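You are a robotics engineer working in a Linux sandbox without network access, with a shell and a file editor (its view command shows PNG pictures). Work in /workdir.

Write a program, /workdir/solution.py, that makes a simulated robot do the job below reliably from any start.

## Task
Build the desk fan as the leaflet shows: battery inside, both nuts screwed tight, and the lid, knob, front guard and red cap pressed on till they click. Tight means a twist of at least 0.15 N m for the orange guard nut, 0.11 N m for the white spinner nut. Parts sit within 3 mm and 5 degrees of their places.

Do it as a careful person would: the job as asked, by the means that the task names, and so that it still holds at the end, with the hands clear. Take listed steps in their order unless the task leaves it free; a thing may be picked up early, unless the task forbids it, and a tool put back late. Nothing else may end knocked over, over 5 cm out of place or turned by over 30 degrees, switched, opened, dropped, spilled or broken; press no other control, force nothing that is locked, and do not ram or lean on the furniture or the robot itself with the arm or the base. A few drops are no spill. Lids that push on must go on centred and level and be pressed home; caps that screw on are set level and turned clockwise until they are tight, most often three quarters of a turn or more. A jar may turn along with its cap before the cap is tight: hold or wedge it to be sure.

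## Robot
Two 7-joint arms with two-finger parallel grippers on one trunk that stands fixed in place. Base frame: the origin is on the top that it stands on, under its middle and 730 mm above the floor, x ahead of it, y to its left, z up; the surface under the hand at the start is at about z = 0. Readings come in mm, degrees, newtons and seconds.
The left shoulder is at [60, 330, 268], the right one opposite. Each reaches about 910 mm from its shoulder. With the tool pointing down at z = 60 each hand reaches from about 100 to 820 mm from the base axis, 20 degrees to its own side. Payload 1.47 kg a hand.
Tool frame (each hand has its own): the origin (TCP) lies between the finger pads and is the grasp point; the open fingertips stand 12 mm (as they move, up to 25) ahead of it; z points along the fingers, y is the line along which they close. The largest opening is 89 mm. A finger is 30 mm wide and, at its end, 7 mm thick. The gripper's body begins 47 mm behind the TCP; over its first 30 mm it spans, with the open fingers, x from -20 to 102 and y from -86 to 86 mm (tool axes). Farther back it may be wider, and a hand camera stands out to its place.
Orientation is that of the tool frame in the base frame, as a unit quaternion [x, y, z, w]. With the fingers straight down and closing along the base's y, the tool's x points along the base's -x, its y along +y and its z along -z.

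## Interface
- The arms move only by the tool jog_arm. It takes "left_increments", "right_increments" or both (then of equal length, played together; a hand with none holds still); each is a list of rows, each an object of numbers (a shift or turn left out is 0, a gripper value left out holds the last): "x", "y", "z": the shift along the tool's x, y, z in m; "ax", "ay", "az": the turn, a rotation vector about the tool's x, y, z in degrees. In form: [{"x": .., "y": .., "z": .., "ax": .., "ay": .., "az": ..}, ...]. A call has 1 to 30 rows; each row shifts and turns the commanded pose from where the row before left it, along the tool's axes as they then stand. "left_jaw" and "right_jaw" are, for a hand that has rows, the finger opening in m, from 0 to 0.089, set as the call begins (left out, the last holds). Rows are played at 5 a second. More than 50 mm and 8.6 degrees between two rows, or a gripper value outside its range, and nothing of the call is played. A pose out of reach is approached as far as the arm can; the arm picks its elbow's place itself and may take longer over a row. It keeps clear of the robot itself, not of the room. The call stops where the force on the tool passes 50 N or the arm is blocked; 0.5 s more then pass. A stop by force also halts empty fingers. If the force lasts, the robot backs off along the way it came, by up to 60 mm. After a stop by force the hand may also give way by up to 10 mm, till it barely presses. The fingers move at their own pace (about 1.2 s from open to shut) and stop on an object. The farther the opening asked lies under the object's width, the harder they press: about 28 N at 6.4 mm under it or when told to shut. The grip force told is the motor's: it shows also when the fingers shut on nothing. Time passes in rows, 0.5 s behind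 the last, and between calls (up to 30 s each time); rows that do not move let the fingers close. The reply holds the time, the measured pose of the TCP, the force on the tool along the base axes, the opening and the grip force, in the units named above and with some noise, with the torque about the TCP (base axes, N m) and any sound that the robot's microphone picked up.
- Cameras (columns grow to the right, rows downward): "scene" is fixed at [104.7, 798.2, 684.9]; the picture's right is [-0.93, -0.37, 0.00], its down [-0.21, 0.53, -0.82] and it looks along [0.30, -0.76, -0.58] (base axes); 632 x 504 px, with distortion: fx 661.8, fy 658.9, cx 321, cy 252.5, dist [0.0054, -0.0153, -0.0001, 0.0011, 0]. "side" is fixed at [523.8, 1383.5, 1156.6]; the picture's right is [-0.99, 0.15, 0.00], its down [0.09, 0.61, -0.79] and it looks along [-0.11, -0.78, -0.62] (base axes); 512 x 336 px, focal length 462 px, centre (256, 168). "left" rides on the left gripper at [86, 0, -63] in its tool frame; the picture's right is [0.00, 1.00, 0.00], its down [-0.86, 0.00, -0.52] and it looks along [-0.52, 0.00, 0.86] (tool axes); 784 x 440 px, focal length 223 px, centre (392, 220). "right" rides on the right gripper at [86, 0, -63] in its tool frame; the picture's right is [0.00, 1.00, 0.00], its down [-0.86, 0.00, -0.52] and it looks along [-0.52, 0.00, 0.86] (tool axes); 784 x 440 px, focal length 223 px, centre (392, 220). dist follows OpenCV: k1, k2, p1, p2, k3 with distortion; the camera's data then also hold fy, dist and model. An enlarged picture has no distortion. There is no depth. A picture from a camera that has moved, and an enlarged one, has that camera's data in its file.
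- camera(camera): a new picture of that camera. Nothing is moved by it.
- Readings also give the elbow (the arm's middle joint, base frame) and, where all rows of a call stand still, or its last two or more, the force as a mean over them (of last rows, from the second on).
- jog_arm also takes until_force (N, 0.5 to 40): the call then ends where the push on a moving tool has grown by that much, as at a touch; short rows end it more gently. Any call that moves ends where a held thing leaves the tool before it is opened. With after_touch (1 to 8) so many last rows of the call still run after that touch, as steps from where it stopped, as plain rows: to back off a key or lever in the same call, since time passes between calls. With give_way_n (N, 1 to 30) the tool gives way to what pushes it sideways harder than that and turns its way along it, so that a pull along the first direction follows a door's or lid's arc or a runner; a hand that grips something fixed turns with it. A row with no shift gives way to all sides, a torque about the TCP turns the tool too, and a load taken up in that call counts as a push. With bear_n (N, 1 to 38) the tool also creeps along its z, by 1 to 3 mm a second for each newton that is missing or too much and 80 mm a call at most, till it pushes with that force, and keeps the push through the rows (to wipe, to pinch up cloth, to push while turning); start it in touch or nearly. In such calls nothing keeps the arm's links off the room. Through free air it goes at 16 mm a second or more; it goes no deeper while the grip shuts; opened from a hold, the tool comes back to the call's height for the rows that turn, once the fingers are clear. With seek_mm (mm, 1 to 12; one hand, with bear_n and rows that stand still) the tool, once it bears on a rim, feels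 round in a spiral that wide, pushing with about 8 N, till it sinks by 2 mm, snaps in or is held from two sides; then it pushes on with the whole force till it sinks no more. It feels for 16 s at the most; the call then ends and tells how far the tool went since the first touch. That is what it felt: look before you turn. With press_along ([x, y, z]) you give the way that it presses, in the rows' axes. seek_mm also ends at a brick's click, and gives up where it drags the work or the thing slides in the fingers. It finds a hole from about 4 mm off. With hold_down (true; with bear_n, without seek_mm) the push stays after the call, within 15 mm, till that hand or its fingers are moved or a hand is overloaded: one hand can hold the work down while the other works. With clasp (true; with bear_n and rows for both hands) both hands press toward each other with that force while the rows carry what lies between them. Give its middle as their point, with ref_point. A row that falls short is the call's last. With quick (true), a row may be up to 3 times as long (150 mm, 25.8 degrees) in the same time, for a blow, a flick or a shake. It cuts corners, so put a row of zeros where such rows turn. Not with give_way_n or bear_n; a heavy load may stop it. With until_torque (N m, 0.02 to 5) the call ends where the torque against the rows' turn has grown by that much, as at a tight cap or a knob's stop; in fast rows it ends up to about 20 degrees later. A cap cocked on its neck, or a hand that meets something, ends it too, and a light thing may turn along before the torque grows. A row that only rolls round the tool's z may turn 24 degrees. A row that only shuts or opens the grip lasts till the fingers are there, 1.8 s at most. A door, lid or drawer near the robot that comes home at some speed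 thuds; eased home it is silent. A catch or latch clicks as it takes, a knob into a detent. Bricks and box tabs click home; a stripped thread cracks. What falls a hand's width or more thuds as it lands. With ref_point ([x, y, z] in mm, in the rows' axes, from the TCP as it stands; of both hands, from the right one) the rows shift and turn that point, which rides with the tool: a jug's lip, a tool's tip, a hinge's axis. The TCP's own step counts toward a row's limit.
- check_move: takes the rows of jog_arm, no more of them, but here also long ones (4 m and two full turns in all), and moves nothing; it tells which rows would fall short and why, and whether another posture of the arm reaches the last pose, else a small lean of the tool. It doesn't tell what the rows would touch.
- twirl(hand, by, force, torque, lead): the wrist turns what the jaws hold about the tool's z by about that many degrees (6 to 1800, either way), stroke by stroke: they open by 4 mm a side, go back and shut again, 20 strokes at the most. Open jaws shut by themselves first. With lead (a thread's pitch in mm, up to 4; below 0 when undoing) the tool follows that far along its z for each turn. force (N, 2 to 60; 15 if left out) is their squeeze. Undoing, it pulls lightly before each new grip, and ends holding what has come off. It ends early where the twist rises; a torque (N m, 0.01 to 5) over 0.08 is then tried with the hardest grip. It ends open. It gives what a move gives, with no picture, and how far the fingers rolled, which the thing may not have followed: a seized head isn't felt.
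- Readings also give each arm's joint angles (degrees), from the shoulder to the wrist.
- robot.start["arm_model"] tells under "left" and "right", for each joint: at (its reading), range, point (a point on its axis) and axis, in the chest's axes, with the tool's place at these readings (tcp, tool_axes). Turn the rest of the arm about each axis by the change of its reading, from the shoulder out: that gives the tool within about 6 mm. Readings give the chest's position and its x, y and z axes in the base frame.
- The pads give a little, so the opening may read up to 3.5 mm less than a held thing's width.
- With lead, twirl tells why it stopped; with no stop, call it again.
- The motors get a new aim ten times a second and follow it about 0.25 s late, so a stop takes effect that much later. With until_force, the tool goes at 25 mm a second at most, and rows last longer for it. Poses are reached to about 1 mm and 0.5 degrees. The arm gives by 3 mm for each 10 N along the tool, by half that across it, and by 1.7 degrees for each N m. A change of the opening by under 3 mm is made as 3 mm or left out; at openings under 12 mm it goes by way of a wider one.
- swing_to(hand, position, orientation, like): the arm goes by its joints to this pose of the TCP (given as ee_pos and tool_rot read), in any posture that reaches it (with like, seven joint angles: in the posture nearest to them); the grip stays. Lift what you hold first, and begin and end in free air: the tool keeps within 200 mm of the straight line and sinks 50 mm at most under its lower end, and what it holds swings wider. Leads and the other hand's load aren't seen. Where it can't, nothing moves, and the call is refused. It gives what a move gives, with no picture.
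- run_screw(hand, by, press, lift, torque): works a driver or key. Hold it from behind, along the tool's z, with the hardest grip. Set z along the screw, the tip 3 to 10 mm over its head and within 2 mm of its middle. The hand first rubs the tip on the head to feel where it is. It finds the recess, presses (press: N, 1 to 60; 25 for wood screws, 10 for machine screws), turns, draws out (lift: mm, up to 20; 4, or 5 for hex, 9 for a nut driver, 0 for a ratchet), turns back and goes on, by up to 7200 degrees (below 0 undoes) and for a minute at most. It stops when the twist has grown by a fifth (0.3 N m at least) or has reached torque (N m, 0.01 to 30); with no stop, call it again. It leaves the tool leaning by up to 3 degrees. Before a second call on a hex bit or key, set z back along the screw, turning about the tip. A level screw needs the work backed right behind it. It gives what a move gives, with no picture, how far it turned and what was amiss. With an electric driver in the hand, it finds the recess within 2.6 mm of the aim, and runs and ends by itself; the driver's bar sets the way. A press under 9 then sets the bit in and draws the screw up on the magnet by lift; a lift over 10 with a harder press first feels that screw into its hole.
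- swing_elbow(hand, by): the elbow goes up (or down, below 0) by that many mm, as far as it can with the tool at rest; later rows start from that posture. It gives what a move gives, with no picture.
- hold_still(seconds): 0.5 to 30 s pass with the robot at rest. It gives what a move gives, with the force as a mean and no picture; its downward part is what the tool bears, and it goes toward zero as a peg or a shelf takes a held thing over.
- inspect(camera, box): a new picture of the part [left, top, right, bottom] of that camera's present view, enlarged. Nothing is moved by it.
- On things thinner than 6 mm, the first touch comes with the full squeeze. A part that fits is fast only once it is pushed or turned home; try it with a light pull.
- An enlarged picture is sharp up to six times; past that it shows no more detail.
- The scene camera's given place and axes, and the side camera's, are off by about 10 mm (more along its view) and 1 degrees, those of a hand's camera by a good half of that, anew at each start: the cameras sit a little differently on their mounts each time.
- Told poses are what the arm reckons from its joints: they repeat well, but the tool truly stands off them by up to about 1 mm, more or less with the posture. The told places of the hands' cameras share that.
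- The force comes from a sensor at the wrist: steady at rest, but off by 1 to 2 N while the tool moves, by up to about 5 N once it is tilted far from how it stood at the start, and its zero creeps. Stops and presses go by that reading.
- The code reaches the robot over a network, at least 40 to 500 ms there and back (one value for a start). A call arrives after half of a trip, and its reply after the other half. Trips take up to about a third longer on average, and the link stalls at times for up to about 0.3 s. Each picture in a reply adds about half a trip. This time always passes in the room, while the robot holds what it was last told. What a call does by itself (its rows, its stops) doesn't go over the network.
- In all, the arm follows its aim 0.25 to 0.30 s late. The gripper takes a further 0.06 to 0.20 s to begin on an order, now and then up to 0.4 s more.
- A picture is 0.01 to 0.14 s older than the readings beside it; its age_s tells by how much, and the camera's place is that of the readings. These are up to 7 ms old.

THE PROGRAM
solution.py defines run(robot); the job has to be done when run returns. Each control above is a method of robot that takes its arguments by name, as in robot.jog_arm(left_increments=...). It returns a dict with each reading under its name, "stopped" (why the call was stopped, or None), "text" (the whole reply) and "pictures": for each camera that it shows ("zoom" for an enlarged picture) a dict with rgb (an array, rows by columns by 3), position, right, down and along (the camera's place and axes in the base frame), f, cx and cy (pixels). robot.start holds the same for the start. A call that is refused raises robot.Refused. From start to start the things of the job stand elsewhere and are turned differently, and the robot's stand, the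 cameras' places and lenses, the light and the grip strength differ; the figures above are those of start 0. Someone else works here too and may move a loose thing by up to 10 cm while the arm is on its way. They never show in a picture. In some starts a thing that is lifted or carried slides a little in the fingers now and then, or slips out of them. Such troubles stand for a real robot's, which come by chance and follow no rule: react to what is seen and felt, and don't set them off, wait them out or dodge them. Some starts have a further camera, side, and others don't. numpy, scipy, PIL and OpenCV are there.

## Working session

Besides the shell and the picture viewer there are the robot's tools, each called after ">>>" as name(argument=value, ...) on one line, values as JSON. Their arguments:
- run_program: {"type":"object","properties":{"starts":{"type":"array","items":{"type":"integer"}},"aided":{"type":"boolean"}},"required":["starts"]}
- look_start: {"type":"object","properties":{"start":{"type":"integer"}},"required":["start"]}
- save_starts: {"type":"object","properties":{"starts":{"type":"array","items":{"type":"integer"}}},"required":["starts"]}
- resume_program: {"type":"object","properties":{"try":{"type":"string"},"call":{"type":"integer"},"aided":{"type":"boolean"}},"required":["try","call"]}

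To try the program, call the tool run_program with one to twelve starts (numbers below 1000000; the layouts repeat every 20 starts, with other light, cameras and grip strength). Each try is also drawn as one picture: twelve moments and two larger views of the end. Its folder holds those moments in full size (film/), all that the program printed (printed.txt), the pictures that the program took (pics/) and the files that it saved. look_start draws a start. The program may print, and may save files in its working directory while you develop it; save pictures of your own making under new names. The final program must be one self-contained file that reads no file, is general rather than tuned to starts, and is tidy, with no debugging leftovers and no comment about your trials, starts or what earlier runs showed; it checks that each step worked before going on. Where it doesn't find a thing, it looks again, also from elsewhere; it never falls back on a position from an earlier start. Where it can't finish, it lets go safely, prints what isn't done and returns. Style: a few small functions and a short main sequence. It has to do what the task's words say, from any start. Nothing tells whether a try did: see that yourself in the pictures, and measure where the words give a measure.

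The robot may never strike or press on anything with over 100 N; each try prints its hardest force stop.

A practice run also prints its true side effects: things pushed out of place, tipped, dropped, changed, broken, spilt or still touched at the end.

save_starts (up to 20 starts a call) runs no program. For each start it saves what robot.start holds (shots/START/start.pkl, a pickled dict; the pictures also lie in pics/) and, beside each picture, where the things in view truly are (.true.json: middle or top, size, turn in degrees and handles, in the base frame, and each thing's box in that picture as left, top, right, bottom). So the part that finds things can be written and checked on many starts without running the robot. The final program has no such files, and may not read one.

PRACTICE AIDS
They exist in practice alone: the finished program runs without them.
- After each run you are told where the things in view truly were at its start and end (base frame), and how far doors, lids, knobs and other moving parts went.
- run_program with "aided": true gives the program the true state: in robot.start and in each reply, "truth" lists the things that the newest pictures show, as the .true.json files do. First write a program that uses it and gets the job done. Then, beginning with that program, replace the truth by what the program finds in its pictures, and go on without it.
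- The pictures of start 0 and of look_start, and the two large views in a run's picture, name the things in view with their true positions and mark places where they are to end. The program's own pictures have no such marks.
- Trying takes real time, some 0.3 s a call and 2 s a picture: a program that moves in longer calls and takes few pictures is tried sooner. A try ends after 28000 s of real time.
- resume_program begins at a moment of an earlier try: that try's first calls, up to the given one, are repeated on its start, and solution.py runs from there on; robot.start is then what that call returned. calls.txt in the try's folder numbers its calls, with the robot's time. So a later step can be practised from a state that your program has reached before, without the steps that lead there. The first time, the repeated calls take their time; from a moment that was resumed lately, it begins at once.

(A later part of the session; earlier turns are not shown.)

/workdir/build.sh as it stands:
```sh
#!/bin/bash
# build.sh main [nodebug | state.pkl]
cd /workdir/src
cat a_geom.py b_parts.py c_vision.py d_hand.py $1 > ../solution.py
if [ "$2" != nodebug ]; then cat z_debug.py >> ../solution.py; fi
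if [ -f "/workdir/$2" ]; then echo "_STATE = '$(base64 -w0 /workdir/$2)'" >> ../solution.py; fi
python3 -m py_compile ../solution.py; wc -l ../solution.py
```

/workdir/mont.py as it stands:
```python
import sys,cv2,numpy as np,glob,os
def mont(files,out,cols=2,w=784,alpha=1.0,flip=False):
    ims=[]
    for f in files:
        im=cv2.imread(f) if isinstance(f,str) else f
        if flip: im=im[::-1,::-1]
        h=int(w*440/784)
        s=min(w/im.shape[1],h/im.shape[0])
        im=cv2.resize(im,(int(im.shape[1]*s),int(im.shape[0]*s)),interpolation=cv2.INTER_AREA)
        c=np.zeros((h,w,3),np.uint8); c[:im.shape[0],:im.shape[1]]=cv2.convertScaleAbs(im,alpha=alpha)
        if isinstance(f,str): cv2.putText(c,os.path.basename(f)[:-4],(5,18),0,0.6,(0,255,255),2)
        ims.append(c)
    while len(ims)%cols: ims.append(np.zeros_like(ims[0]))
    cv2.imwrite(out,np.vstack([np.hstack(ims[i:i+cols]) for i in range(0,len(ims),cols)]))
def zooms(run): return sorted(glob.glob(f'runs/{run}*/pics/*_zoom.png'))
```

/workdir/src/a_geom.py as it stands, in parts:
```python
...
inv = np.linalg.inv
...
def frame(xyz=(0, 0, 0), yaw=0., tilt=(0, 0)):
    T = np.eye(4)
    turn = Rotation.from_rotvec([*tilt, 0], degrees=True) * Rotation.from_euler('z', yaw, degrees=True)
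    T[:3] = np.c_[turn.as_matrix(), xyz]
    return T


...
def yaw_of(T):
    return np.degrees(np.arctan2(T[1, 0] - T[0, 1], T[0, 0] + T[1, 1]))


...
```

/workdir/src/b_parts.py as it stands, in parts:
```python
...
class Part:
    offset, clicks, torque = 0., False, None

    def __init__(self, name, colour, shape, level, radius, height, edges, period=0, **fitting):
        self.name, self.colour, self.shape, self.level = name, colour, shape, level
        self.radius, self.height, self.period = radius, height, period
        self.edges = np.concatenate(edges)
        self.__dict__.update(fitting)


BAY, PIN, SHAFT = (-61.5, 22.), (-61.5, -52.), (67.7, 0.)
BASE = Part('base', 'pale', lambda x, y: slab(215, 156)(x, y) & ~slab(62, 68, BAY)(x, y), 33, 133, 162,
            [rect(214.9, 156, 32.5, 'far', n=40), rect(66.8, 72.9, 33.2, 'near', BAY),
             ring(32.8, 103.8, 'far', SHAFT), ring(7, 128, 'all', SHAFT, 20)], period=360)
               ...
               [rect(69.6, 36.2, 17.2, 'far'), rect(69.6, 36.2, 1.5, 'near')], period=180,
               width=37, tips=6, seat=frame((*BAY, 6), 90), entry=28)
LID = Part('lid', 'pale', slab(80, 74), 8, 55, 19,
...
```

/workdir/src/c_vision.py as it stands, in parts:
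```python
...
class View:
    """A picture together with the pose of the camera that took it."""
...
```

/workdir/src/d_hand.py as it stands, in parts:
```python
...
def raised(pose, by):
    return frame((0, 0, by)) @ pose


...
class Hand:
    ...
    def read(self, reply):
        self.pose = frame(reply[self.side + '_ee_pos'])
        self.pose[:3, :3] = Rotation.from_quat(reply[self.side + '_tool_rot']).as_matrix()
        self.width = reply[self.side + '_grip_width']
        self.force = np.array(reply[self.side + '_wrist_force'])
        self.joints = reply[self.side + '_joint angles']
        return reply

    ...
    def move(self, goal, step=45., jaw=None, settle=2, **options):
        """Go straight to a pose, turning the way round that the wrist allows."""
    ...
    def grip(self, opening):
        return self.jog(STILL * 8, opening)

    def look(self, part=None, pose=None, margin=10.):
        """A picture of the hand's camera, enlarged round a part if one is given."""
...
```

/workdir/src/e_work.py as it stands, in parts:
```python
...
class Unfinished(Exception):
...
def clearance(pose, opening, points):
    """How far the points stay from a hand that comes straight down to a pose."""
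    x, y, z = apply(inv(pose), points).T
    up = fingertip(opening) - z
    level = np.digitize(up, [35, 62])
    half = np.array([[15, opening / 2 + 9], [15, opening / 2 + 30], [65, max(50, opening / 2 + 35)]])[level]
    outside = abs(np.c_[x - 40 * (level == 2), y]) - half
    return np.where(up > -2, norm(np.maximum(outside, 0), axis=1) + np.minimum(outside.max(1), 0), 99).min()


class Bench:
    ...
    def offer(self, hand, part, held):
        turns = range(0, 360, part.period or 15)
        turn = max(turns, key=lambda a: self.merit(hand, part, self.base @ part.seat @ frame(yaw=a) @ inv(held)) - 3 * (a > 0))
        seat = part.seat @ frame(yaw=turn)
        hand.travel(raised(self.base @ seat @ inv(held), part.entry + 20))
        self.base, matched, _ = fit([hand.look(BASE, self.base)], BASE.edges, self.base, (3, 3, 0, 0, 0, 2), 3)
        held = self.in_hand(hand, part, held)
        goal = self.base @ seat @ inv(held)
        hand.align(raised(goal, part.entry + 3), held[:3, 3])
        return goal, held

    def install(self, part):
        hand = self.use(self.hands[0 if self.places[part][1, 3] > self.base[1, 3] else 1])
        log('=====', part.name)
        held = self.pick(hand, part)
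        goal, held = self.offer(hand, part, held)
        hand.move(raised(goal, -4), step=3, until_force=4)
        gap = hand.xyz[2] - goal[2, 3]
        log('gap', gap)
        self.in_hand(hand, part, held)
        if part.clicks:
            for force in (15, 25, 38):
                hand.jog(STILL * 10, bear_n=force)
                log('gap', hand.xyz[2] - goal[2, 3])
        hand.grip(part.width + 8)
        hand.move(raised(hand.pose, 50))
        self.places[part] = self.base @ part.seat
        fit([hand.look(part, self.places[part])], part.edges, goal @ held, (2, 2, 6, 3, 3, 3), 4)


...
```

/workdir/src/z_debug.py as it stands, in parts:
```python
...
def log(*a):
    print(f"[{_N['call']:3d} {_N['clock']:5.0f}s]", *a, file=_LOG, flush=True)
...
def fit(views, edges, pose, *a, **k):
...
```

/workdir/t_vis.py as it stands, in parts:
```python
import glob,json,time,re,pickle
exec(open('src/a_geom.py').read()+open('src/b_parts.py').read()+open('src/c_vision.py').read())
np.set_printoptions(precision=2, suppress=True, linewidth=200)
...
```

```bash
cd /workdir && grep -v "^.*jog_a .  -> .*F \[.\{0,22\}\] M \[.*\]  $" runs/008_start0/log.txt | cut -c1-230 | head -90
```

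```text
[  6    13s]    fit f001 base [341.58 -54.19   3.26] yaw -0.0 tilt [0. 0.] q 0.87 moved [ 2.58 -2.19 -0.74]
[  8    16s]    fit f002 base [341.85 -54.01   3.6 ] yaw 0.2 tilt [0. 0.] q 0.86 moved [-0.15  0.99 -0.4 ]
[ 10    22s]    fit f003 base [326.59 -45.38   5.54] yaw -0.0 tilt [0. 0.] q 0.82 moved [-0.41  0.62  1.54]
[ 12    25s]    fit f004 base [325.54 -44.92   2.44] yaw 0.1 tilt [0. 0.] q 0.75 moved [-1.46 -1.92 -1.56]
[ 12    25s]    fit f008 base [333.61 -49.36   4.  ] yaw 0.2 tilt [0. 0.] q 0.85 moved [-0.28  0.26  0.  ]
[ 12    25s] CAL [ 3.98 -4.85 -4.27] [ 0.34  0.13 -0.03]
[ 18    41s]    fit f009 base [343.23 -53.44  -5.95] yaw -0.1 tilt [0. 0.] q 0.85 moved [ 1.23  1.56 -9.95]
[ 20    44s]    fit f010 base [343.44 -53.28  -6.23] yaw 0.2 tilt [0. 0.] q 0.81 moved [  1.44  -1.28 -10.23]
[ 22    50s]    fit f011 base [322.2  -46.37  -6.95] yaw 0.0 tilt [0. 0.] q 0.80 moved [ -7.8   -0.37 -10.95]
[ 24    53s]    fit f012 base [323.2  -46.55  -5.17] yaw 0.1 tilt [0. 0.] q 0.84 moved [-6.8   2.45 -9.17]
[ 24    53s]    fit f016 base [332.89 -49.85   4.  ] yaw -0.0 tilt [0. 0.] q 0.82 moved [-0.13  0.06  0.  ]
[ 24    53s] CAL [  2.98  -4.54 -14.27] [-0.15  0.07  0.11]
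[ 27    59s]    fit f017 battery [438.93  85.31   4.  ] yaw -0.0 tilt [0. 0.] q 0.75 moved [2.05 1.16 0.  ]
[ 28    59s]    fit f018 lid [ 273.17 -202.07    4.  ] yaw 90.0 tilt [0. 0.] q 0.87 moved [-0.72  0.78  0.  ]
[ 29    59s]    fit f019 knob [ 263.26 -290.25    4.  ] yaw 2.5 tilt [0. 0.] q 0.99 moved [ 0.37 -2.4   0.  ]
[ 30    59s]    fit f020 rear guard [417.52 232.65   4.  ] yaw 0.4 tilt [0. 0.] q 0.85 moved [1.64 3.5  0.  ]
[ 31    59s]    fit f021 guard nut [ 373.35 -185.      4.  ] yaw 0.5 tilt [0. 0.] q 1.00 moved [ 0.47 -1.16  0.  ]
[ 32    59s]    fit f022 blade [295.5  120.65   4.  ] yaw -0.1 tilt [0. 0.] q 0.92 moved [0.62 2.49 0.  ]
[ 33    59s]    fit f023 spinner nut [ 448.05 -184.78    4.  ] yaw -1.5 tilt [0. 0.] q 1.00 moved [0.16 0.07 0.  ]
[ 34    59s]    fit f024 front guard [ 415.25 -331.78    4.  ] yaw -0.4 tilt [0. 0.] q 0.94 moved [0.36 0.06 0.  ]
[ 35    59s]    fit f025 red cap [ 263.25 -360.19    4.  ] yaw 1.6 tilt [0. 0.] q 0.98 moved [-0.63  0.66  0.  ]
[ 35    59s] CHECKPOINT 35
[ 37    71s] ===== battery
[ 38    74s] jog_a l {'left_jaw': 0.051} -> [439.4, 85.1, 268.7] y179.8 t0.4 j7 34 w 50.8 0.1 F [0.0, -0.1, -0.1] M [0.01, 0.0, 0.01]  
[ 40    77s]    fit f026 battery [438.18  84.74   4.  ] yaw 0.0 tilt [0. 0.] q 1.00 moved [-0.75 -0.57  0.  ]
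[ 46    88s] jog_a l {'until_force': 5} -> [438.0, 84.5, 34.8] y179.9 t0.2 j7 26 w 50.8 0.1 F [-0.2, -0.2, -0.1] M [0.02, -0.03, 0.01]  
[ 47    88s]    fit f027 battery [438.21  84.56   4.3 ] yaw 0.1 tilt [ 0.08 -0.05] q 1.00 moved [ 0.03 -0.19  0.3 ]
[ 48    91s] jog_a l {'left_jaw': 0.03} -> [438.1, 84.5, 34.9] y179.9 t0.2 j7 26 w 36.8 27.0 F [-0.3, -0.3, 0.6] M [0.06, 0.07, 0.01]  
[ 50    92s]    fit f028 battery [437.92  83.77  34.02] yaw 0.1 tilt [-0.54 -0.25] q 0.97 moved [ 0.09 -0.83  0.22]
[ 54   100s]    fit f029 base [333.08 -49.67   4.  ] yaw 0.1 tilt [0. 0.] q 0.60 moved [0.19 0.17 0.  ]
[ 55   100s]    fit f030 battery [272.01 -27.4   58.69] yaw -90.3 tilt [ 0.47 -0.88] q 1.00 moved [ 0.16 -0.07  0.07]
[ 61   112s] jog_a l {'until_force': 4} -> [272.2, -28.1, 43.9] y90.0 t0.2 j7 -33 w 36.8 27.0 F [0.0, 0.1, 0.4] M [0.0, -0.03, 0.01] stopped in row 12 (left hand): TOUCH 
[ 61   112s] gap 3.288991585297161
[ 62   112s]    fit f031 battery [271.73 -27.97  13.21] yaw -89.8 tilt [ 0.06 -0.04] q 0.75 moved [ 0.02  0.19 -0.08]
[ 63   120s] jog_a l {'left_jaw': 0.045} -> [271.8, -27.2, 43.6] y90.0 t0.1 j7 -33 w 40.3 0.0 F [2.5, 0.7, -0.4] M [0.13, -0.2, 0.09]  
[ 65   122s]    fit f032 battery [275.51 -32.63  15.01] yaw -91.3 tilt [ 1.32 -6.03] q 0.19 moved [ 3.97 -4.87  5.01]
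[ 65   122s] CHECKPOINT 65
[ 67   130s] ===== lid
[ 68   135s] jog_a r {'right_jaw': 0.026} -> [272.8, -201.9, 270.3] y-90.0 t0.3 j7 -36 w 26.1 0.1 F [0.2, -0.2, 0.2] M [0.02, 0.02, 0.0]  
[ 70   138s]    fit f033 lid [ 274.02 -202.49    4.  ] yaw 90.0 tilt [0. 0.] q 0.87 moved [ 0.85 -0.42  0.  ]
[ 76   148s] jog_a r {'until_force': 5} -> [273.9, -203.1, 37.9] y-90.0 t0.0 j7 -35 w 26.1 0.1 F [0.5, 0.4, 0.3] M [-0.06, 0.08, 0.0]  
[ 77   148s]    fit f034 lid [ 274.26 -202.75    4.3 ] yaw 89.8 tilt [0.37 1.24] q 0.88 moved [ 0.24 -0.26  0.3 ]
[ 78   151s] jog_a r {'right_jaw': 0.005} -> [273.9, -202.9, 38.0] y-90.0 t0.5 j7 -35 w 11.9 20.4 F [0.3, 0.3, 0.5] M [-0.04, -0.01, 0.01]  
[ 80   153s]    fit f035 lid [ 274.   -202.02   33.95] yaw 89.9 tilt [0.24 0.11] q 0.85 moved [-0.12 -0.21  0.35]
[ 84   160s]    fit f036 base [331.7  -52.19   4.  ] yaw -0.7 tilt [0. 0.] q 0.22 moved [-1.38 -2.51  0.  ]
[ 85   160s]    fit f037 lid [272.48 -29.4   58.28] yaw 90.1 tilt [-0.15  0.48] q 0.81 moved [ 0.06 -0.06 -0.06]
[ 89   167s] jog_a r {'until_force': 4} -> [269.9, -29.6, 62.9] y-90.6 t0.8 j7 -32 w 11.9 19.5 F [0.2, 0.0, 0.4] M [0.0, 0.03, 0.0]  
[ 89   167s] gap -3.81969663862737
[ 90   167s]    fit f038 lid [269.98 -29.57  29.22] yaw 89.3 tilt [ 0.09 -0.1 ] q 0.81 moved [-0.05  0.02  0.03]
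[ 91   170s] jog_a r {'bear_n': 15} -> [270.5, -29.6, 38.0] y-90.6 t0.7 j7 -35 w 11.9 20.1 F [-2.7, -5.5, 15.7] M [-0.35, 0.13, -0.03]  
[ 91   170s] gap -28.71969663862737
[ 92   173s] jog_a r {'bear_n': 25} -> [270.9, -29.2, 37.9] y-90.6 t0.7 j7 -36 w 11.9 19.4 F [-5.9, -7.9, 25.3] M [-0.22, 0.22, 0.04]  
[ 92   173s] gap -28.81969663862737
[ 93   176s] jog_a r {'bear_n': 38} -> [271.1, -28.3, 36.9] y-90.6 t0.6 j7 -36 w 11.9 20.2 F [-6.8, -11.5, 37.2] M [-0.14, 0.32, 0.06]  
[ 93   176s] gap -29.81969663862737
[ 94   179s] jog_a r {'right_jaw': 0.02} -> [271.0, -28.1, 37.4] y-90.6 t0.3 j7 -36 w 20.0 0.1 F [1.0, 0.3, 1.7] M [0.05, -0.01, -0.02]  
[ 96   181s]    fit f039 lid [271.28 -27.72  40.21] yaw 90.1 tilt [-0.18 -0.23] q 0.25 moved [0.81 1.74 7.21]
[ 96   181s] CHECKPOINT 96
[ 96   181s] ===== knob
[ 98   186s] jog_a r {'right_jaw': 0.041} -> [263.3, -290.2, 269.5] y-90.2 t0.2 j7 -46 w 41.2 0.0 F [0.5, -0.2, 0.5] M [0.04, 0.08, 0.01]  
[100   188s]    fit f040 knob [ 263.82 -290.43    4.  ] yaw -0.0 tilt [0. 0.] q 1.00 moved [ 0.56 -0.18  0.  ]
[102   192s] jog_a r {'until_force': 5} -> [264.1, -290.5, 33.3] y-90.3 t0.0 j7 -41 w 41.2 0.1 F [0.2, -0.1, 0.6] M [0.01, 0.02, 0.01]  
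[103   192s]    fit f041 knob [ 264.04 -290.87    4.32] yaw -0.0 tilt [-0.65  0.36] q 1.00 moved [ 0.22 -0.44  0.32]
[104   195s] jog_a r {'right_jaw': 0.02} -> [264.1, -290.4, 33.4] y-89.8 t0.0 j7 -41 w 26.7 24.8 F [0.0, 0.2, 0.6] M [-0.02, 0.0, 0.02]  
[106   197s]    fit f042 knob [ 263.81 -290.92   34.9 ] yaw 0.0 tilt [-0.65  0.28] q 0.95 moved [ 0.13 -0.49  0.19]
[110   204s]    fit f043 base [331.69 -51.25   4.  ] yaw 0.1 tilt [0. 0.] q 0.35 moved [-0.    0.93  0.  ]
[111   204s]    fit f044 knob [ 269.2  -103.38   68.64] yaw -0.9 tilt [0.74 0.22] q 0.87 moved [0.04 0.27 0.25]
[117   215s] jog_a r {'until_force': 4} -> [271.0, -103.3, 64.4] y-89.8 t0.2 j7 -34 w 26.7 24.5 F [0.0, -0.1, 0.3] M [0.02, 0.0, 0.01]  
[117   215s] gap -3.5606083136760844
[118   215s]    fit f045 knob [ 270.88 -103.85   35.25] yaw 0.4 tilt [-0.85  0.04] q 0.94 moved [ 0.01 -0.31 -0.2 ]
[119   218s] jog_a r {'bear_n': 15} -> [270.7, -102.9, 33.3] y-89.7 t0.0 j7 -38 w 26.7 25.0 F [-1.3, -2.7, 10.7] M [-0.04, 0.25, 0.03]  
[119   218s] gap -34.66060831367609
[120   221s] jog_a r {'bear_n': 25} -> [270.9, -102.7, 33.1] y-89.7 t0.2 j7 -38 w 26.7 24.5 F [-5.8, -7.3, 24.4] M [-0.18, 0.23, 0.05]  
[120   221s] gap -34.86060831367609
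[121   223s] jog_a r {'bear_n': 38} -> [271.2, -101.5, 29.1] y-89.8 t0.0 j7 -39 w 26.7 25.1 F [-11.7, -10.0, 39.8] M [-0.1, 0.34, -0.04]  
[121   223s] gap -38.86060831367609
[122   227s] jog_a r {'right_jaw': 0.035} -> [270.7, -102.2, 29.2] y-89.8 t0.2 j7 -39 w 35.1 0.1 F [0.6, 0.2, 0.8] M [-0.02, 0.09, 0.0]  
[124   229s]    fit f046 knob [271.27 -94.92  61.19] yaw 0.1 tilt [-13.99  -0.37] q 0.26 moved [ 0.99  8.44 22.19]
[124   229s] CHECKPOINT 124
[126   237s] ===== rear guard
[127   241s] jog_a l {'left_jaw': 0.018} -> [373.9, 159.3, 266.1] y149.8 t2.8 j7 2 w 37.7 27.0 F [0.2, -0.1, -5.3] M [-0.57, 0.64, 0.02]  
[129   244s]    fit f047 rear guard [417.27 231.86   4.  ] yaw -0.0 tilt [0. 0.] q 0.11 moved [-0.25 -0.79  0.  ]
[135   253s] jog_a l {'until_force': 5} -> [377.4, 157.3, 76.0] y149.7 t0.2 j7 0 w 37.1 27.3 F [-2.0, 1.7, 3.0] M [0.04, 0.23, 0.06] stopped in row 2 (left hand): the force on the tool passed its limit at 51 N (the readings are fr
[136   253s]    fit f048 rear guard [418.34 230.93   4.4 ] yaw -0.8 tilt [-0.04  0.11] q 0.13 moved [ 1.07 -0.93  0.4 ]
[137   256s] jog_a l {'left_jaw': 0.0} -> [377.7, 157.1, 76.0] y149.7 t0.2 j7 0 w 37.1 27.3 F [-0.7, 0.0, 2.1] M [0.04, 0.18, 0.09]  ['stops so far: 1, the hardest at 51 N']
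[138   257s] jog_a l  -> [377.2, 157.1, 104.4] y149.6 t0.5 j7 1 w 37.1 27.2 F [0.3, -0.4, 0.0] M [0.07, 0.03, 0.0]  ['stops so far: 1, the hardest at 51 N']
[139   257s]    fit f049 rear guard [419.97 222.77  39.45] yaw 0.2 tilt [0.4 0.4] q 0.13 moved [ 2.88 -9.27  6.69]
[140   260s] jog_a l  -> [377.1, 157.2, 270.9] y149.6 t0.5 j7 3 w 37.1 26.7 F [0.2, -0.3, -0.1] M [0.04, 0.03, 0.01]  ['stops so far: 1, the hardest at 51 N']
[141   262s] jog_a l  -> [356.9, -117.1, 269.2] y149.7 t0.7 j7 27 w 37.1 26.8 F [0.3, -0.3, 0.0] M [0.04, 0.04, 0.01]  ['stops so far: 1, the hardest at 51 N']
[142   264s] jog_a l  -> [356.0, -115.7, 212.2] y149.7 t0.6 j7 27 w 37.1 26.9 F [0.2, -0.2, -0.2] M [0.03, 0.04, 0.01]  ['stops so far: 1, the hardest at 51 N']
```

View /workdir/runs/008_start0/film.png

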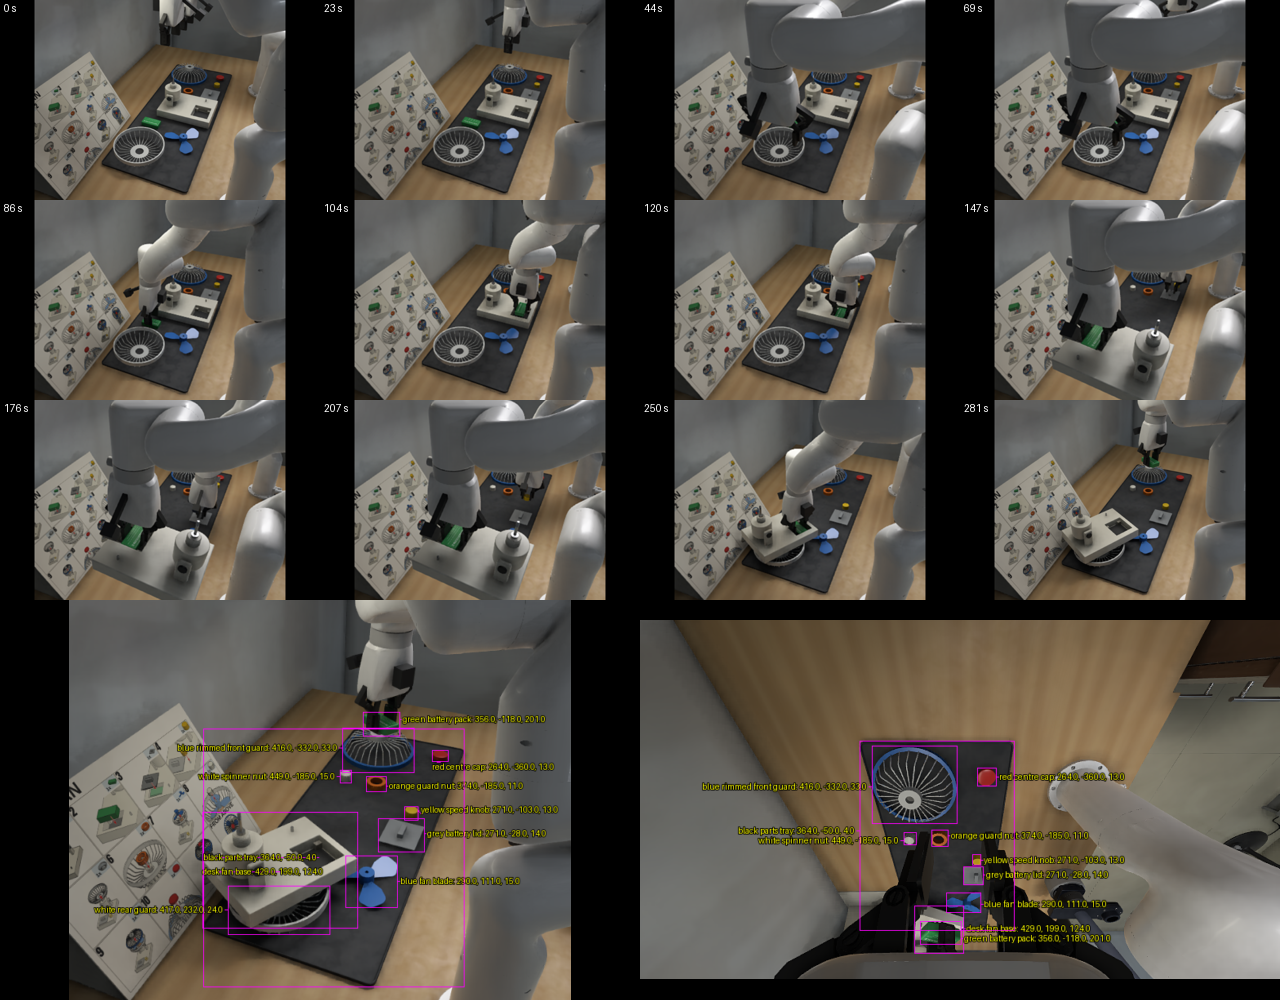

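```bash
cd /workdir && python3 -c "
from mont import *
import glob
mont([glob.glob(f'runs/008_start0/f0{i}*')[0] for i in (27,29,31,32,35,42)],'v/a.png',cols=2,w=700,alpha=1.5)
"
```

```text
(no output)
```

View /workdir/v/a.png

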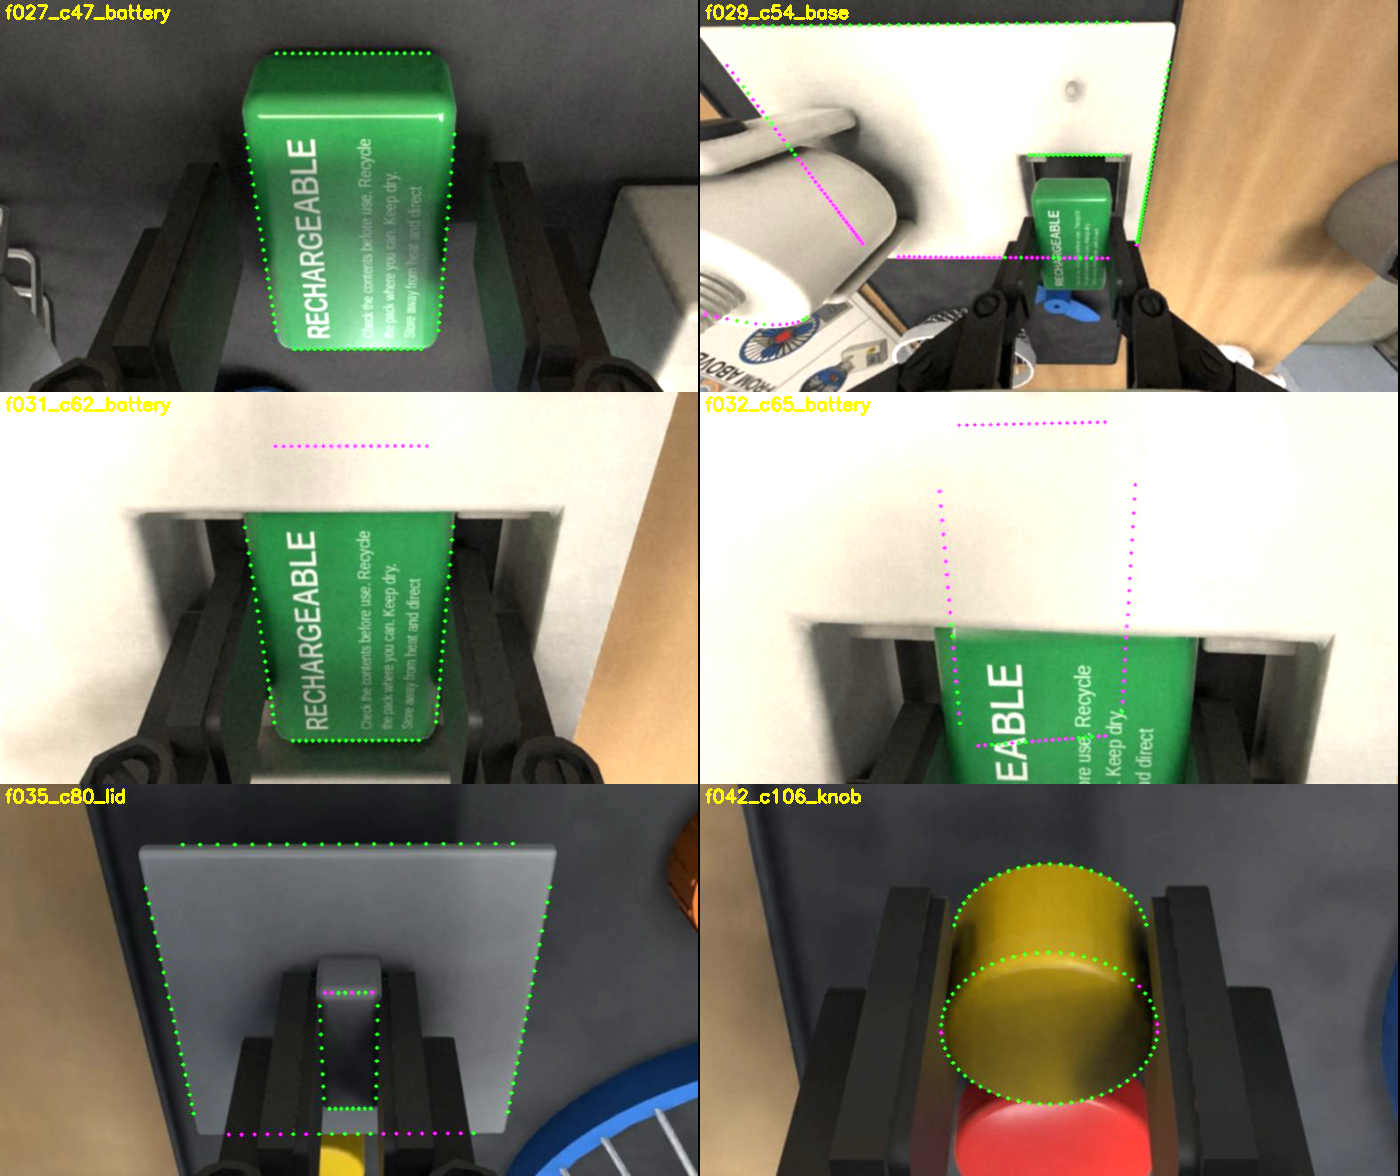

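```bash
cd /workdir && python3 - <<'EOF'
p='src/b_parts.py'; s=open(p).read()
s=s.replace("width=37, tips=6, seat=frame((*BAY, 6), 90), entry=28)","width=37, tips=8, seat=frame((*BAY, 9.2), 90), entry=25, slack=2.5)")
s=s.replace("offset, clicks, torque = 0., False, None","offset, slack, clicks, torque = 0., 8., False, None")
open(p,'w').write(s)
p='src/e_work.py'; s=open(p).read()
s=s.replace('''        hand.grip(part.width + 8)
        hand.move(raised(hand.pose, 50))
''','''        hand.grip(part.width + part.slack)
        if hand.move(raised(hand.pose, 25), until_force=3)['stopped']:
            raise Unfinished('stuck')
        hand.move(raised(hand.pose, 25), jaw=part.width + 30)
''')
s=s.replace('''        self.base, matched, _ = fit([hand.look(BASE, self.base)], BASE.edges, self.base, (3, 3, 0, 0, 0, 2), 3)
''','''        self.base, matched, _ = fit([hand.look(BASE, self.base)], BASE.edges, self.base, (3, 3, 0, 0, 0, 2), 3)
        assert matched > .3
''')
s=s.replace('''    level = np.digitize(up, [35, 62])
    half = np.array([[15, opening / 2 + 9], [15, opening / 2 + 30], [65, max(50, opening / 2 + 35)]])[level]
    outside = abs(np.c_[x - 40 * (level == 2), y]) - half''','''    level = np.digitize(up, [11, 35, 62])
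    half = np.array([[15, opening / 2 + 7], [15, opening / 2 + 14], [15, opening / 2 + 32], [65, opening / 2 + 40]])[level]
    outside = abs(np.c_[x - 40 * (level == 3), y]) - half''')
open(p,'w').write(s)
EOF
cat > lg.sh <<'EOF'
#!/bin/bash
# lg.sh run [from-call] : the log without plain moves
d=$(ls -d /workdir/runs/$1* | head -1)
grep -v "jog_a .  -> .*F \[.\{0,22\}\] M \[[^]]*\]  $" $d/log.txt | awk -v n=${2:-0} -v m=${3:-9999} '{c=substr($0,2,3)+0; if (c>=n && c<=m) print}' | sed -e "s/jog_a //; s/left_jaw/jaw/; s/right_jaw/jaw/; s/stopped in row/row/; s/ (left hand)//; s/ (right hand)//; s/'//g; s/  */ /g" | cut -c1-${4:-330}
EOF
chmod +x lg.sh; ./build.sh e_work.py runs/008_start0/state_35.pkl; sed -n 34,37p runs/008_start0/calls.txt | cut -c1-150
```

```text
575 ../solution.py
34 61.9 s inspect
35 62.2 s inspect
36 69.0 s jog_arm
37 71.1 s jog_arm
```

>>> resume_program(try="008_start0", call=35)

```text
start 0: the program crashed; ended at 107 s after 24 calls; force stops 0; side effects: fan base is still touched; picture: runs/009_start0/film.png
truly, at the start (base frame, mm): desk fan base middle [334.0, -50.0, 85.0], turned -90.0 degrees; green battery pack middle [439.0, 85.0, 14.0], turned 0.0 degrees; white rear guard middle [418.0, 232.0, 24.0], turned -90.0 degrees; blue fan blade middle [290.0, 111.0, 15.0], turned -120.0 degrees; grey battery lid middle [274.0, -202.0, 14.0], turned -90.0 degrees; yellow speed knob middle [264.0, -290.0, 13.0], turned -90.0 degrees; orange guard nut middle [374.0, -185.0, 11.0], turned -90.0 degrees; white spinner nut middle [449.0, -185.0, 15.0], turned -90.0 degrees; blue rimmed front guard middle [416.0, -332.0, 33.0], turned -90.0 degrees; red centre cap middle [264.0, -360.0, 13.0], turned -90.0 degrees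; black parts tray middle [364.0, -50.0, 4.0], turned -90.0 degrees; fan leaflet middle [632.0, 278.0, 133.0], turned -89.0 degrees
truly, at the end (base frame, mm): desk fan base middle [333.0, -50.0, 85.0], turned -90.0 degrees; green battery pack middle [272.0, -29.0, 23.0], turned -90.0 degrees; white rear guard middle [418.0, 232.0, 24.0], turned -90.0 degrees; blue fan blade middle [290.0, 111.0, 15.0], turned -120.0 degrees; grey battery lid middle [274.0, -202.0, 14.0], turned -90.0 degrees; yellow speed knob middle [264.0, -290.0, 13.0], turned -90.0 degrees; orange guard nut middle [374.0, -185.0, 11.0], turned -90.0 degrees; white spinner nut middle [449.0, -185.0, 15.0], turned -90.0 degrees; blue rimmed front guard middle [416.0, -332.0, 33.0], turned -90.0 degrees; red centre cap middle [264.0, -360.0, 13.0], turned -90.0 degrees; black parts tray middle [364.0, -50.0, 4.0], turned -90.0 degrees
Traceback (most recent call last):
  File "solution.py", line 553, in run
    try: _run(_Robot(robot))
         ~~~~^^^^^^^^^^^^^^^
  File "solution.py", line 492, in run
    bench.install(part)
    ~~~~~~~~~~~~~^^^^^^
  File "solution.py", line 479, in install
    raise Unfinished('stuck')
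<run_path>.Unfinished: stuck
```

```bash
cd /workdir && tail -16 runs/009_start0/log.txt | cut -c1-220
```

```text
[ 46    85s]    fit f002 battery [438.13  84.63   4.4 ] yaw 0.1 tilt [ 0.12 -0.03] q 1.00 moved [-0.31 -0.19  0.4 ]
[ 47    88s] jog_a l {'left_jaw': 0.03} -> [438.4, 84.8, 36.8] y-179.9 t0.1 j7 26 w 36.8 27.2 F [0.3, -0.4, 0.1] M [0.02, 0.01, 0.02]  
[ 48    90s] jog_a l  -> [438.8, 85.0, 66.4] y-179.9 t0.1 j7 28 w 36.8 27.1 F [-0.1, -0.3, -1.0] M [0.04, -0.02, 0.0]  
[ 49    90s]    fit f003 battery [438.46  84.43  34.08] yaw 0.2 tilt [-0.78 -0.18] q 0.99 moved [-0.28 -0.65  0.48]
[ 50    92s] jog_a l  -> [437.7, 85.9, 270.2] y-179.8 t0.1 j7 34 w 36.8 27.3 F [-0.2, -0.5, -1.1] M [0.06, -0.03, 0.0]  
[ 51    96s] jog_a l  -> [270.6, -28.3, 269.5] y89.7 t1.1 j7 -28 w 36.8 27.8 F [-0.1, -0.2, -0.9] M [0.02, -0.02, 0.01]  
[ 52    98s] jog_a l  -> [271.9, -27.7, 90.8] y89.8 t1.1 j7 -30 w 36.8 27.2 F [0.0, -0.2, -1.0] M [0.02, -0.02, 0.0]  
[ 53    98s]    fit f004 base [333.09 -49.87   4.  ] yaw 0.1 tilt [0. 0.] q 0.59 moved [ 0.21 -0.03  0.  ]
[ 54    98s]    fit f005 battery [271.97 -27.31  58.49] yaw -90.1 tilt [ 0.17 -0.9 ] q 1.00 moved [ 0.19 -0.06  0.01]
[ 55   100s] jog_a l  -> [271.8, -28.2, 73.2] y90.2 t0.4 j7 -31 w 36.8 27.5 F [0.0, -0.3, -0.9] M [0.05, -0.02, 0.0]  
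[ 56   103s] jog_a l {'until_force': 4} -> [271.8, -28.4, 45.5] y89.7 t0.2 j7 -32 w 36.8 27.3 F [-0.1, 0.0, 0.4] M [-0.01, -0.02, 0.0] stopped in row 12 (left hand): TOUCH 
[ 56   103s] gap -0.013498020966451918
[ 57   103s]    fit f006 battery [271.39 -27.99  13.21] yaw -90.1 tilt [-0.02 -0.07] q 0.75 moved [-0.01  0.04  0.02]
[ 58   106s] jog_a l {'left_jaw': 0.0395} -> [271.8, -28.4, 45.4] y89.7 t0.2 j7 -32 w 38.3 0.2 F [-0.1, -0.2, -0.1] M [0.05, -0.07, -0.02]  
[ 59   107s] jog_a l {'until_force': 3} -> [272.2, -28.5, 47.0] y89.8 t0.4 j7 -32 w 38.3 0.1 F [-0.5, 1.4, 2.9] M [-0.01, -0.04, 0.0] stopped in row 1 (left hand): TOUCH 
[ 59   107s] END real 52
```

```bash
cd /workdir && python3 -c "
import cv2,numpy as np,glob
a=cv2.imread(sorted(glob.glob('runs/008_start0/pics/*_zoom.png'))[1]); b=cv2.imread(sorted(glob.glob('runs/008_start0/pics/*_zoom.png'))[3])
from mont import *
z=zooms('004'); print(len(z))
mont(z[:24],'v/a.png',cols=4,w=392,alpha=1.3)
"
```

```text
60
```

View /workdir/v/a.png

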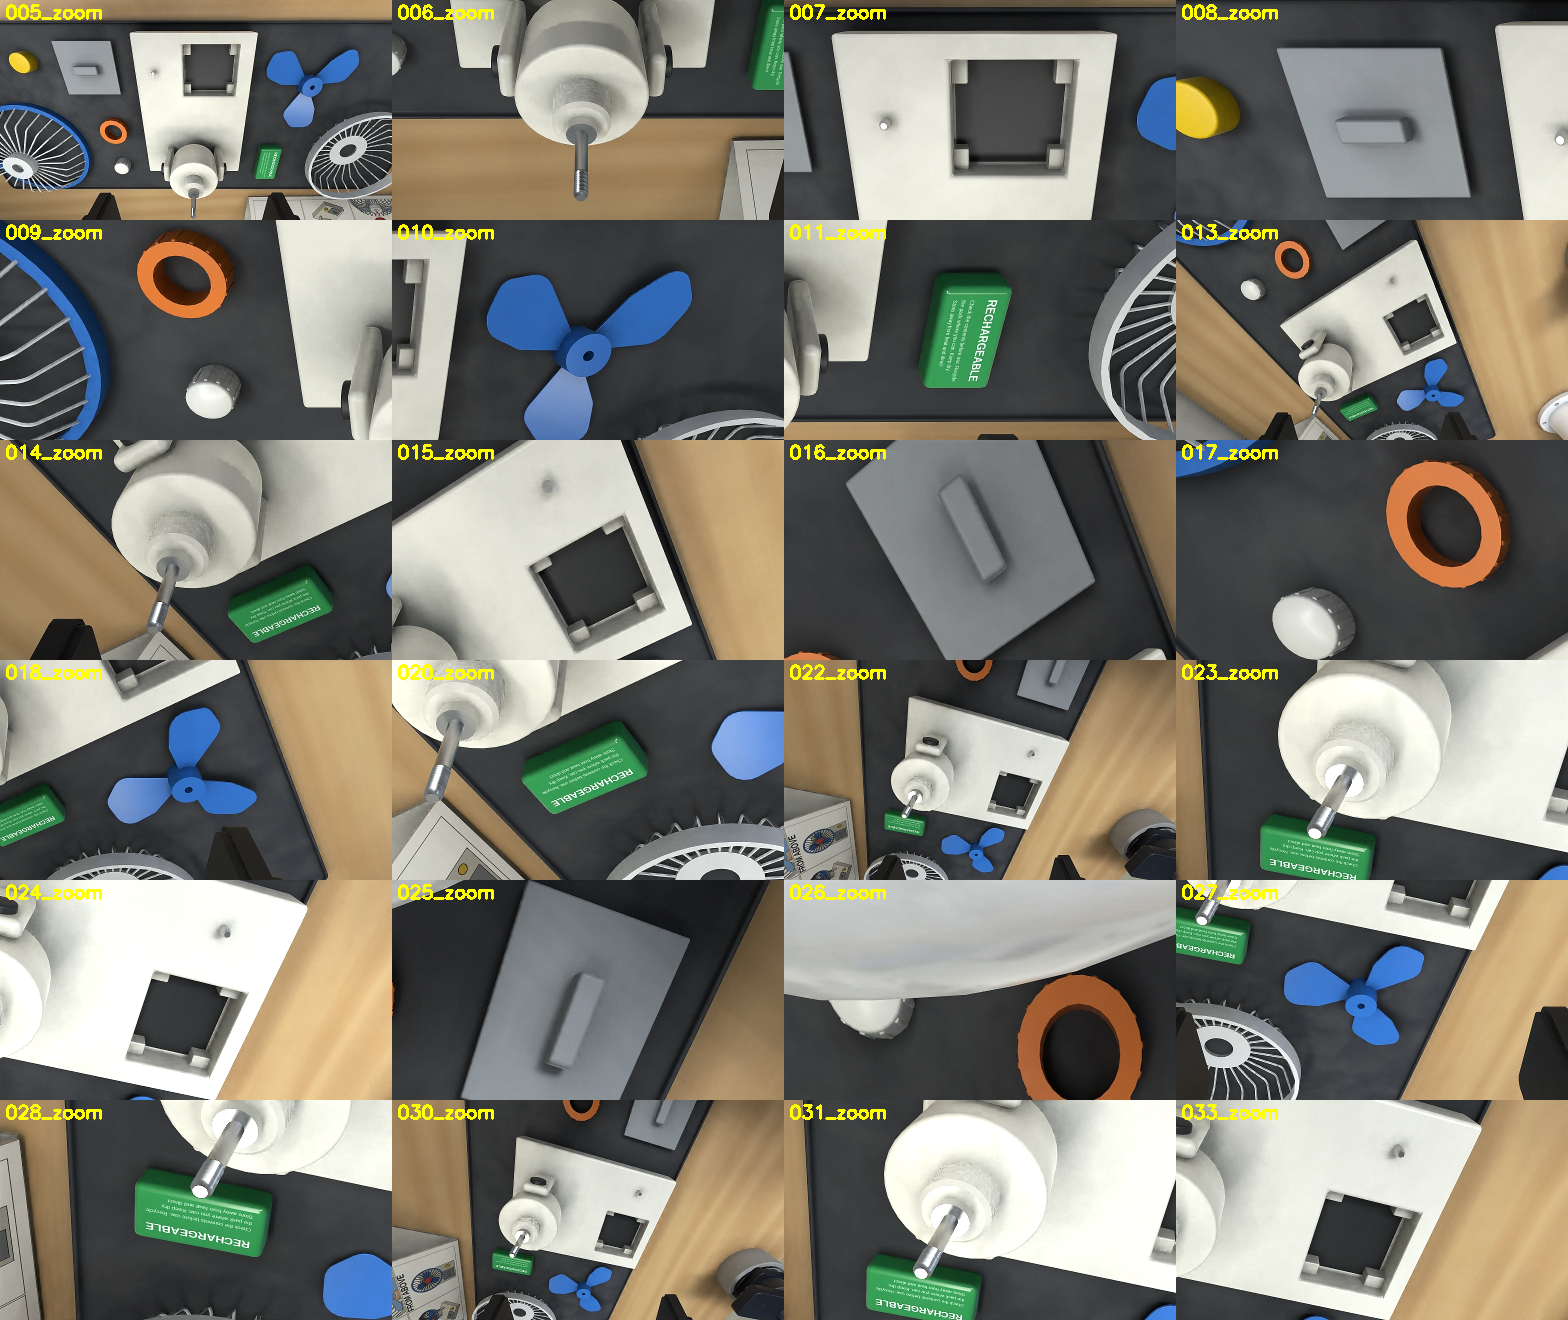

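```bash
cd /workdir && cat > dev.py <<'EOF'
import glob,json,pickle,sys,os
import numpy as np,cv2
src=''.join(open('/workdir/src/'+f).read() for f in ('a_geom.py','b_parts.py','c_vision.py','d_hand.py'))
exec(src)
np.set_printoptions(precision=2, suppress=True, linewidth=200)
def rundir(r): return sorted(glob.glob(f'/workdir/runs/{r}*'))[0]
def load(r):
    """views by call number"""
    d=rundir(r); cams=pickle.load(open(d+'/cams.pkl','rb')); fs=sorted(glob.glob(d+'/pics/*_zoom.png'))
    fs=fs[len(fs)-len(cams):]
    out={}
    for (c,(side,cam,pose,w)),f in zip(sorted(cams.items()),fs):
        j=json.load(open(f[:-4]+'.json'))
        pic=dict(rgb=cv2.imread(f)[:,:,::-1],f=j['f'],cx=j['cx'],cy=j['cy'])
        v=View(pic,cam); v.side,v.tool,v.width,v.file,v.pic=side,pose,w,f,pic
        out[c]=v
    return out
def ps(T):
    r = Rotation.from_matrix((T @ inv(frame(yaw=yaw_of(T))))[:3, :3]).as_rotvec(degrees=True)
    return f"{T[:3, 3]} yaw {yaw_of(T):.1f} tilt {r[:2]}"
EOF
cat runs/008_start0/pics/$(ls runs/008_start0/pics | grep zoom.json | head -1); python3 - <<'EOF'
exec(open('/workdir/dev.py').read())
V=load('008'); v=V[106]
C=inv(v.tool)@v.camera
def ray(u,w): return C[:3,3], C[:3,:3]@np.r_[(np.array([u,w])-v.centre)/v.f,1]
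for name,(a,b) in dict(tip=((212,116),(568,116)),pad=((260,128),(522,128)),br=((143,228),(641,228))).items():
    o,d1=ray(*a); _,d2=ray(*b)
    for x in (15,12,10,8):
        t=(x-o[0])/d1[0]; print(name,x,o+t*d1,o+t*d2)
EOF
```

```text
{"position": [234.5, 0.5, 353.5], "right": [-0.0007, 1.0, 0.0008], "down": [0.8553, 0.0002, 0.5181], "along": [0.5181, 0.0011, -0.8553], "f": 222.8, "cx": 392.0, "cy": 220.0, "age_s": 0.047}tip 15 [ 15.   -20.02  22.37] [14.95 19.45 22.27]
tip 12 [ 12.   -20.82  25.81] [11.95 20.08 25.71]
tip 10 [ 10.   -21.35  28.1 ] [ 9.95 20.5  28.  ]
tip 8 [  8.   -21.88  30.39] [ 7.95 20.93 30.29]
pad 15 [ 15.   -14.47  20.38] [14.96 14.18 20.31]
pad 12 [ 12.   -15.07  23.75] [11.96 14.62 23.68]
pad 10 [ 10.   -15.47  25.99] [ 9.96 14.91 25.92]
pad 8 [  8.   -15.86  28.24] [ 7.96 15.21 28.16]
br 15 [ 15.   -24.33   5.9 ] [14.94 24.62  5.78]
br 12 [ 12.   -25.28   8.75] [11.94 25.44  8.62]
br 10 [ 10.   -25.92  10.64] [ 9.93 25.98 10.51]
br 8 [  8.   -26.55  12.53] [ 7.93 26.53 12.4 ]
```

```bash
cd /workdir && python3 - <<'EOF'
p='src/b_parts.py'; s=open(p).read()
s=s.replace("width=37, tips=8, seat=frame((*BAY, 9.2), 90), entry=25, slack=2.5)","width=37, tips=12, seat=frame((*BAY, 9.2), 90), entry=25, slack=6)")
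open(p,'w').write(s)
EOF
./build.sh e_work.py runs/008_start0/state_35.pkl
```

```text
575 ../solution.py
```

>>> resume_program(try="008_start0", call=35)

```text
start 0: the program crashed; ended at 104 s after 22 calls; force stops 0; side effects: fan cell is still touched; fan base is still touched; picture: runs/010_start0/film.png
truly, at the start (base frame, mm): desk fan base middle [334.0, -50.0, 85.0], turned -90.0 degrees; green battery pack middle [439.0, 85.0, 14.0], turned 0.0 degrees; white rear guard middle [418.0, 232.0, 24.0], turned -90.0 degrees; blue fan blade middle [290.0, 111.0, 15.0], turned -120.0 degrees; grey battery lid middle [274.0, -202.0, 14.0], turned -90.0 degrees; yellow speed knob middle [264.0, -290.0, 13.0], turned -90.0 degrees; orange guard nut middle [374.0, -185.0, 11.0], turned -90.0 degrees; white spinner nut middle [449.0, -185.0, 15.0], turned -90.0 degrees; blue rimmed front guard middle [416.0, -332.0, 33.0], turned -90.0 degrees; red centre cap middle [264.0, -360.0, 13.0], turned -90.0 degrees; black parts tray middle [364.0, -50.0, 4.0], turned -90.0 degrees; fan leaflet middle [632.0, 278.0, 133.0], turned -89.0 degrees
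truly, at the end (base frame, mm): desk fan base middle [334.0, -50.0, 85.0], turned -90.0 degrees; green battery pack middle [272.0, -29.0, 23.0], turned -90.0 degrees; white rear guard middle [418.0, 232.0, 24.0], turned -90.0 degrees; blue fan blade middle [290.0, 111.0, 15.0], turned -120.0 degrees; grey battery lid middle [274.0, -202.0, 14.0], turned -90.0 degrees; yellow speed knob middle [264.0, -290.0, 13.0], turned -90.0 degrees; orange guard nut middle [374.0, -185.0, 11.0], turned -90.0 degrees; white spinner nut middle [449.0, -185.0, 15.0], turned -90.0 degrees; blue rimmed front guard middle [416.0, -332.0, 33.0], turned -90.0 degrees; red centre cap middle [264.0, -360.0, 13.0], turned -90.0 degrees; black parts tray middle [364.0, -50.0, 4.0], turned -90.0 degrees
Traceback (most recent call last):
  File "solution.py", line 553, in run
    try: _run(_Robot(robot))
         ~~~~^^^^^^^^^^^^^^^
  File "solution.py", line 492, in run
    bench.install(part)
    ~~~~~~~~~~~~~^^^^^^
  File "solution.py", line 479, in install
    raise Unfinished('stuck')
<run_path>.Unfinished: stuck
```

```bash
cd /workdir && tail -9 runs/010_start0/log.txt | cut -c1-220; ls runs/010_start0/film; python3 -c "
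from mont import *
import glob
mont(zooms('010')[-1:]+sorted(glob.glob('runs/010_start0/film/*'))[-1:],'v/a.png',cols=2,w=784,alpha=1.5)
"
```

```text
[ 51    95s]    fit f004 base [333.02 -49.78   4.  ] yaw 0.1 tilt [0. 0.] q 0.56 moved [0.13 0.06 0.  ]
[ 52    95s]    fit f005 battery [272.63 -26.49  57.31] yaw -90.0 tilt [ 0.59 -1.  ] q 1.00 moved [ 0.18 -0.04  0.01]
[ 53    97s] jog_a l  -> [271.8, -28.1, 78.7] y90.0 t0.4 j7 -31 w 36.8 27.2 F [-0.1, -0.2, -0.9] M [0.03, -0.03, 0.0]  
[ 54   100s] jog_a l {'until_force': 4} -> [272.3, -28.6, 50.4] y90.0 t0.5 j7 -31 w 36.8 27.2 F [0.0, 0.0, 0.5] M [0.0, -0.04, 0.0] stopped in row 12 (left hand): TOUCH 
[ 54   100s] gap 0.20194284197101098
[ 55   100s]    fit f006 battery [271.94 -27.98  13.39] yaw -89.9 tilt [-0.28 -0.12] q 0.76 moved [ 0.    0.18 -0.02]
[ 56   103s] jog_a l {'left_jaw': 0.043} -> [272.2, -28.5, 50.0] y90.0 t0.5 j7 -31 w 42.0 0.1 F [0.2, -0.3, -1.2] M [0.05, 0.02, -0.01]  
[ 57   104s] jog_a l {'until_force': 3} -> [272.3, -28.2, 50.1] y90.0 t0.5 j7 -31 w 42.0 0.0 F [0.0, 1.1, 0.1] M [0.03, -0.01, -0.05] stopped in row 1 (left hand): TOUCH 
[ 57   104s] END real 51
00_62s.png
01_70s.png
02_70s.png
03_75s.png
04_82s.png
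05_82s.png
06_87s.png
07_87s.png
08_92s.png
09_100s.png
10_100s.png
11_104s.png
```

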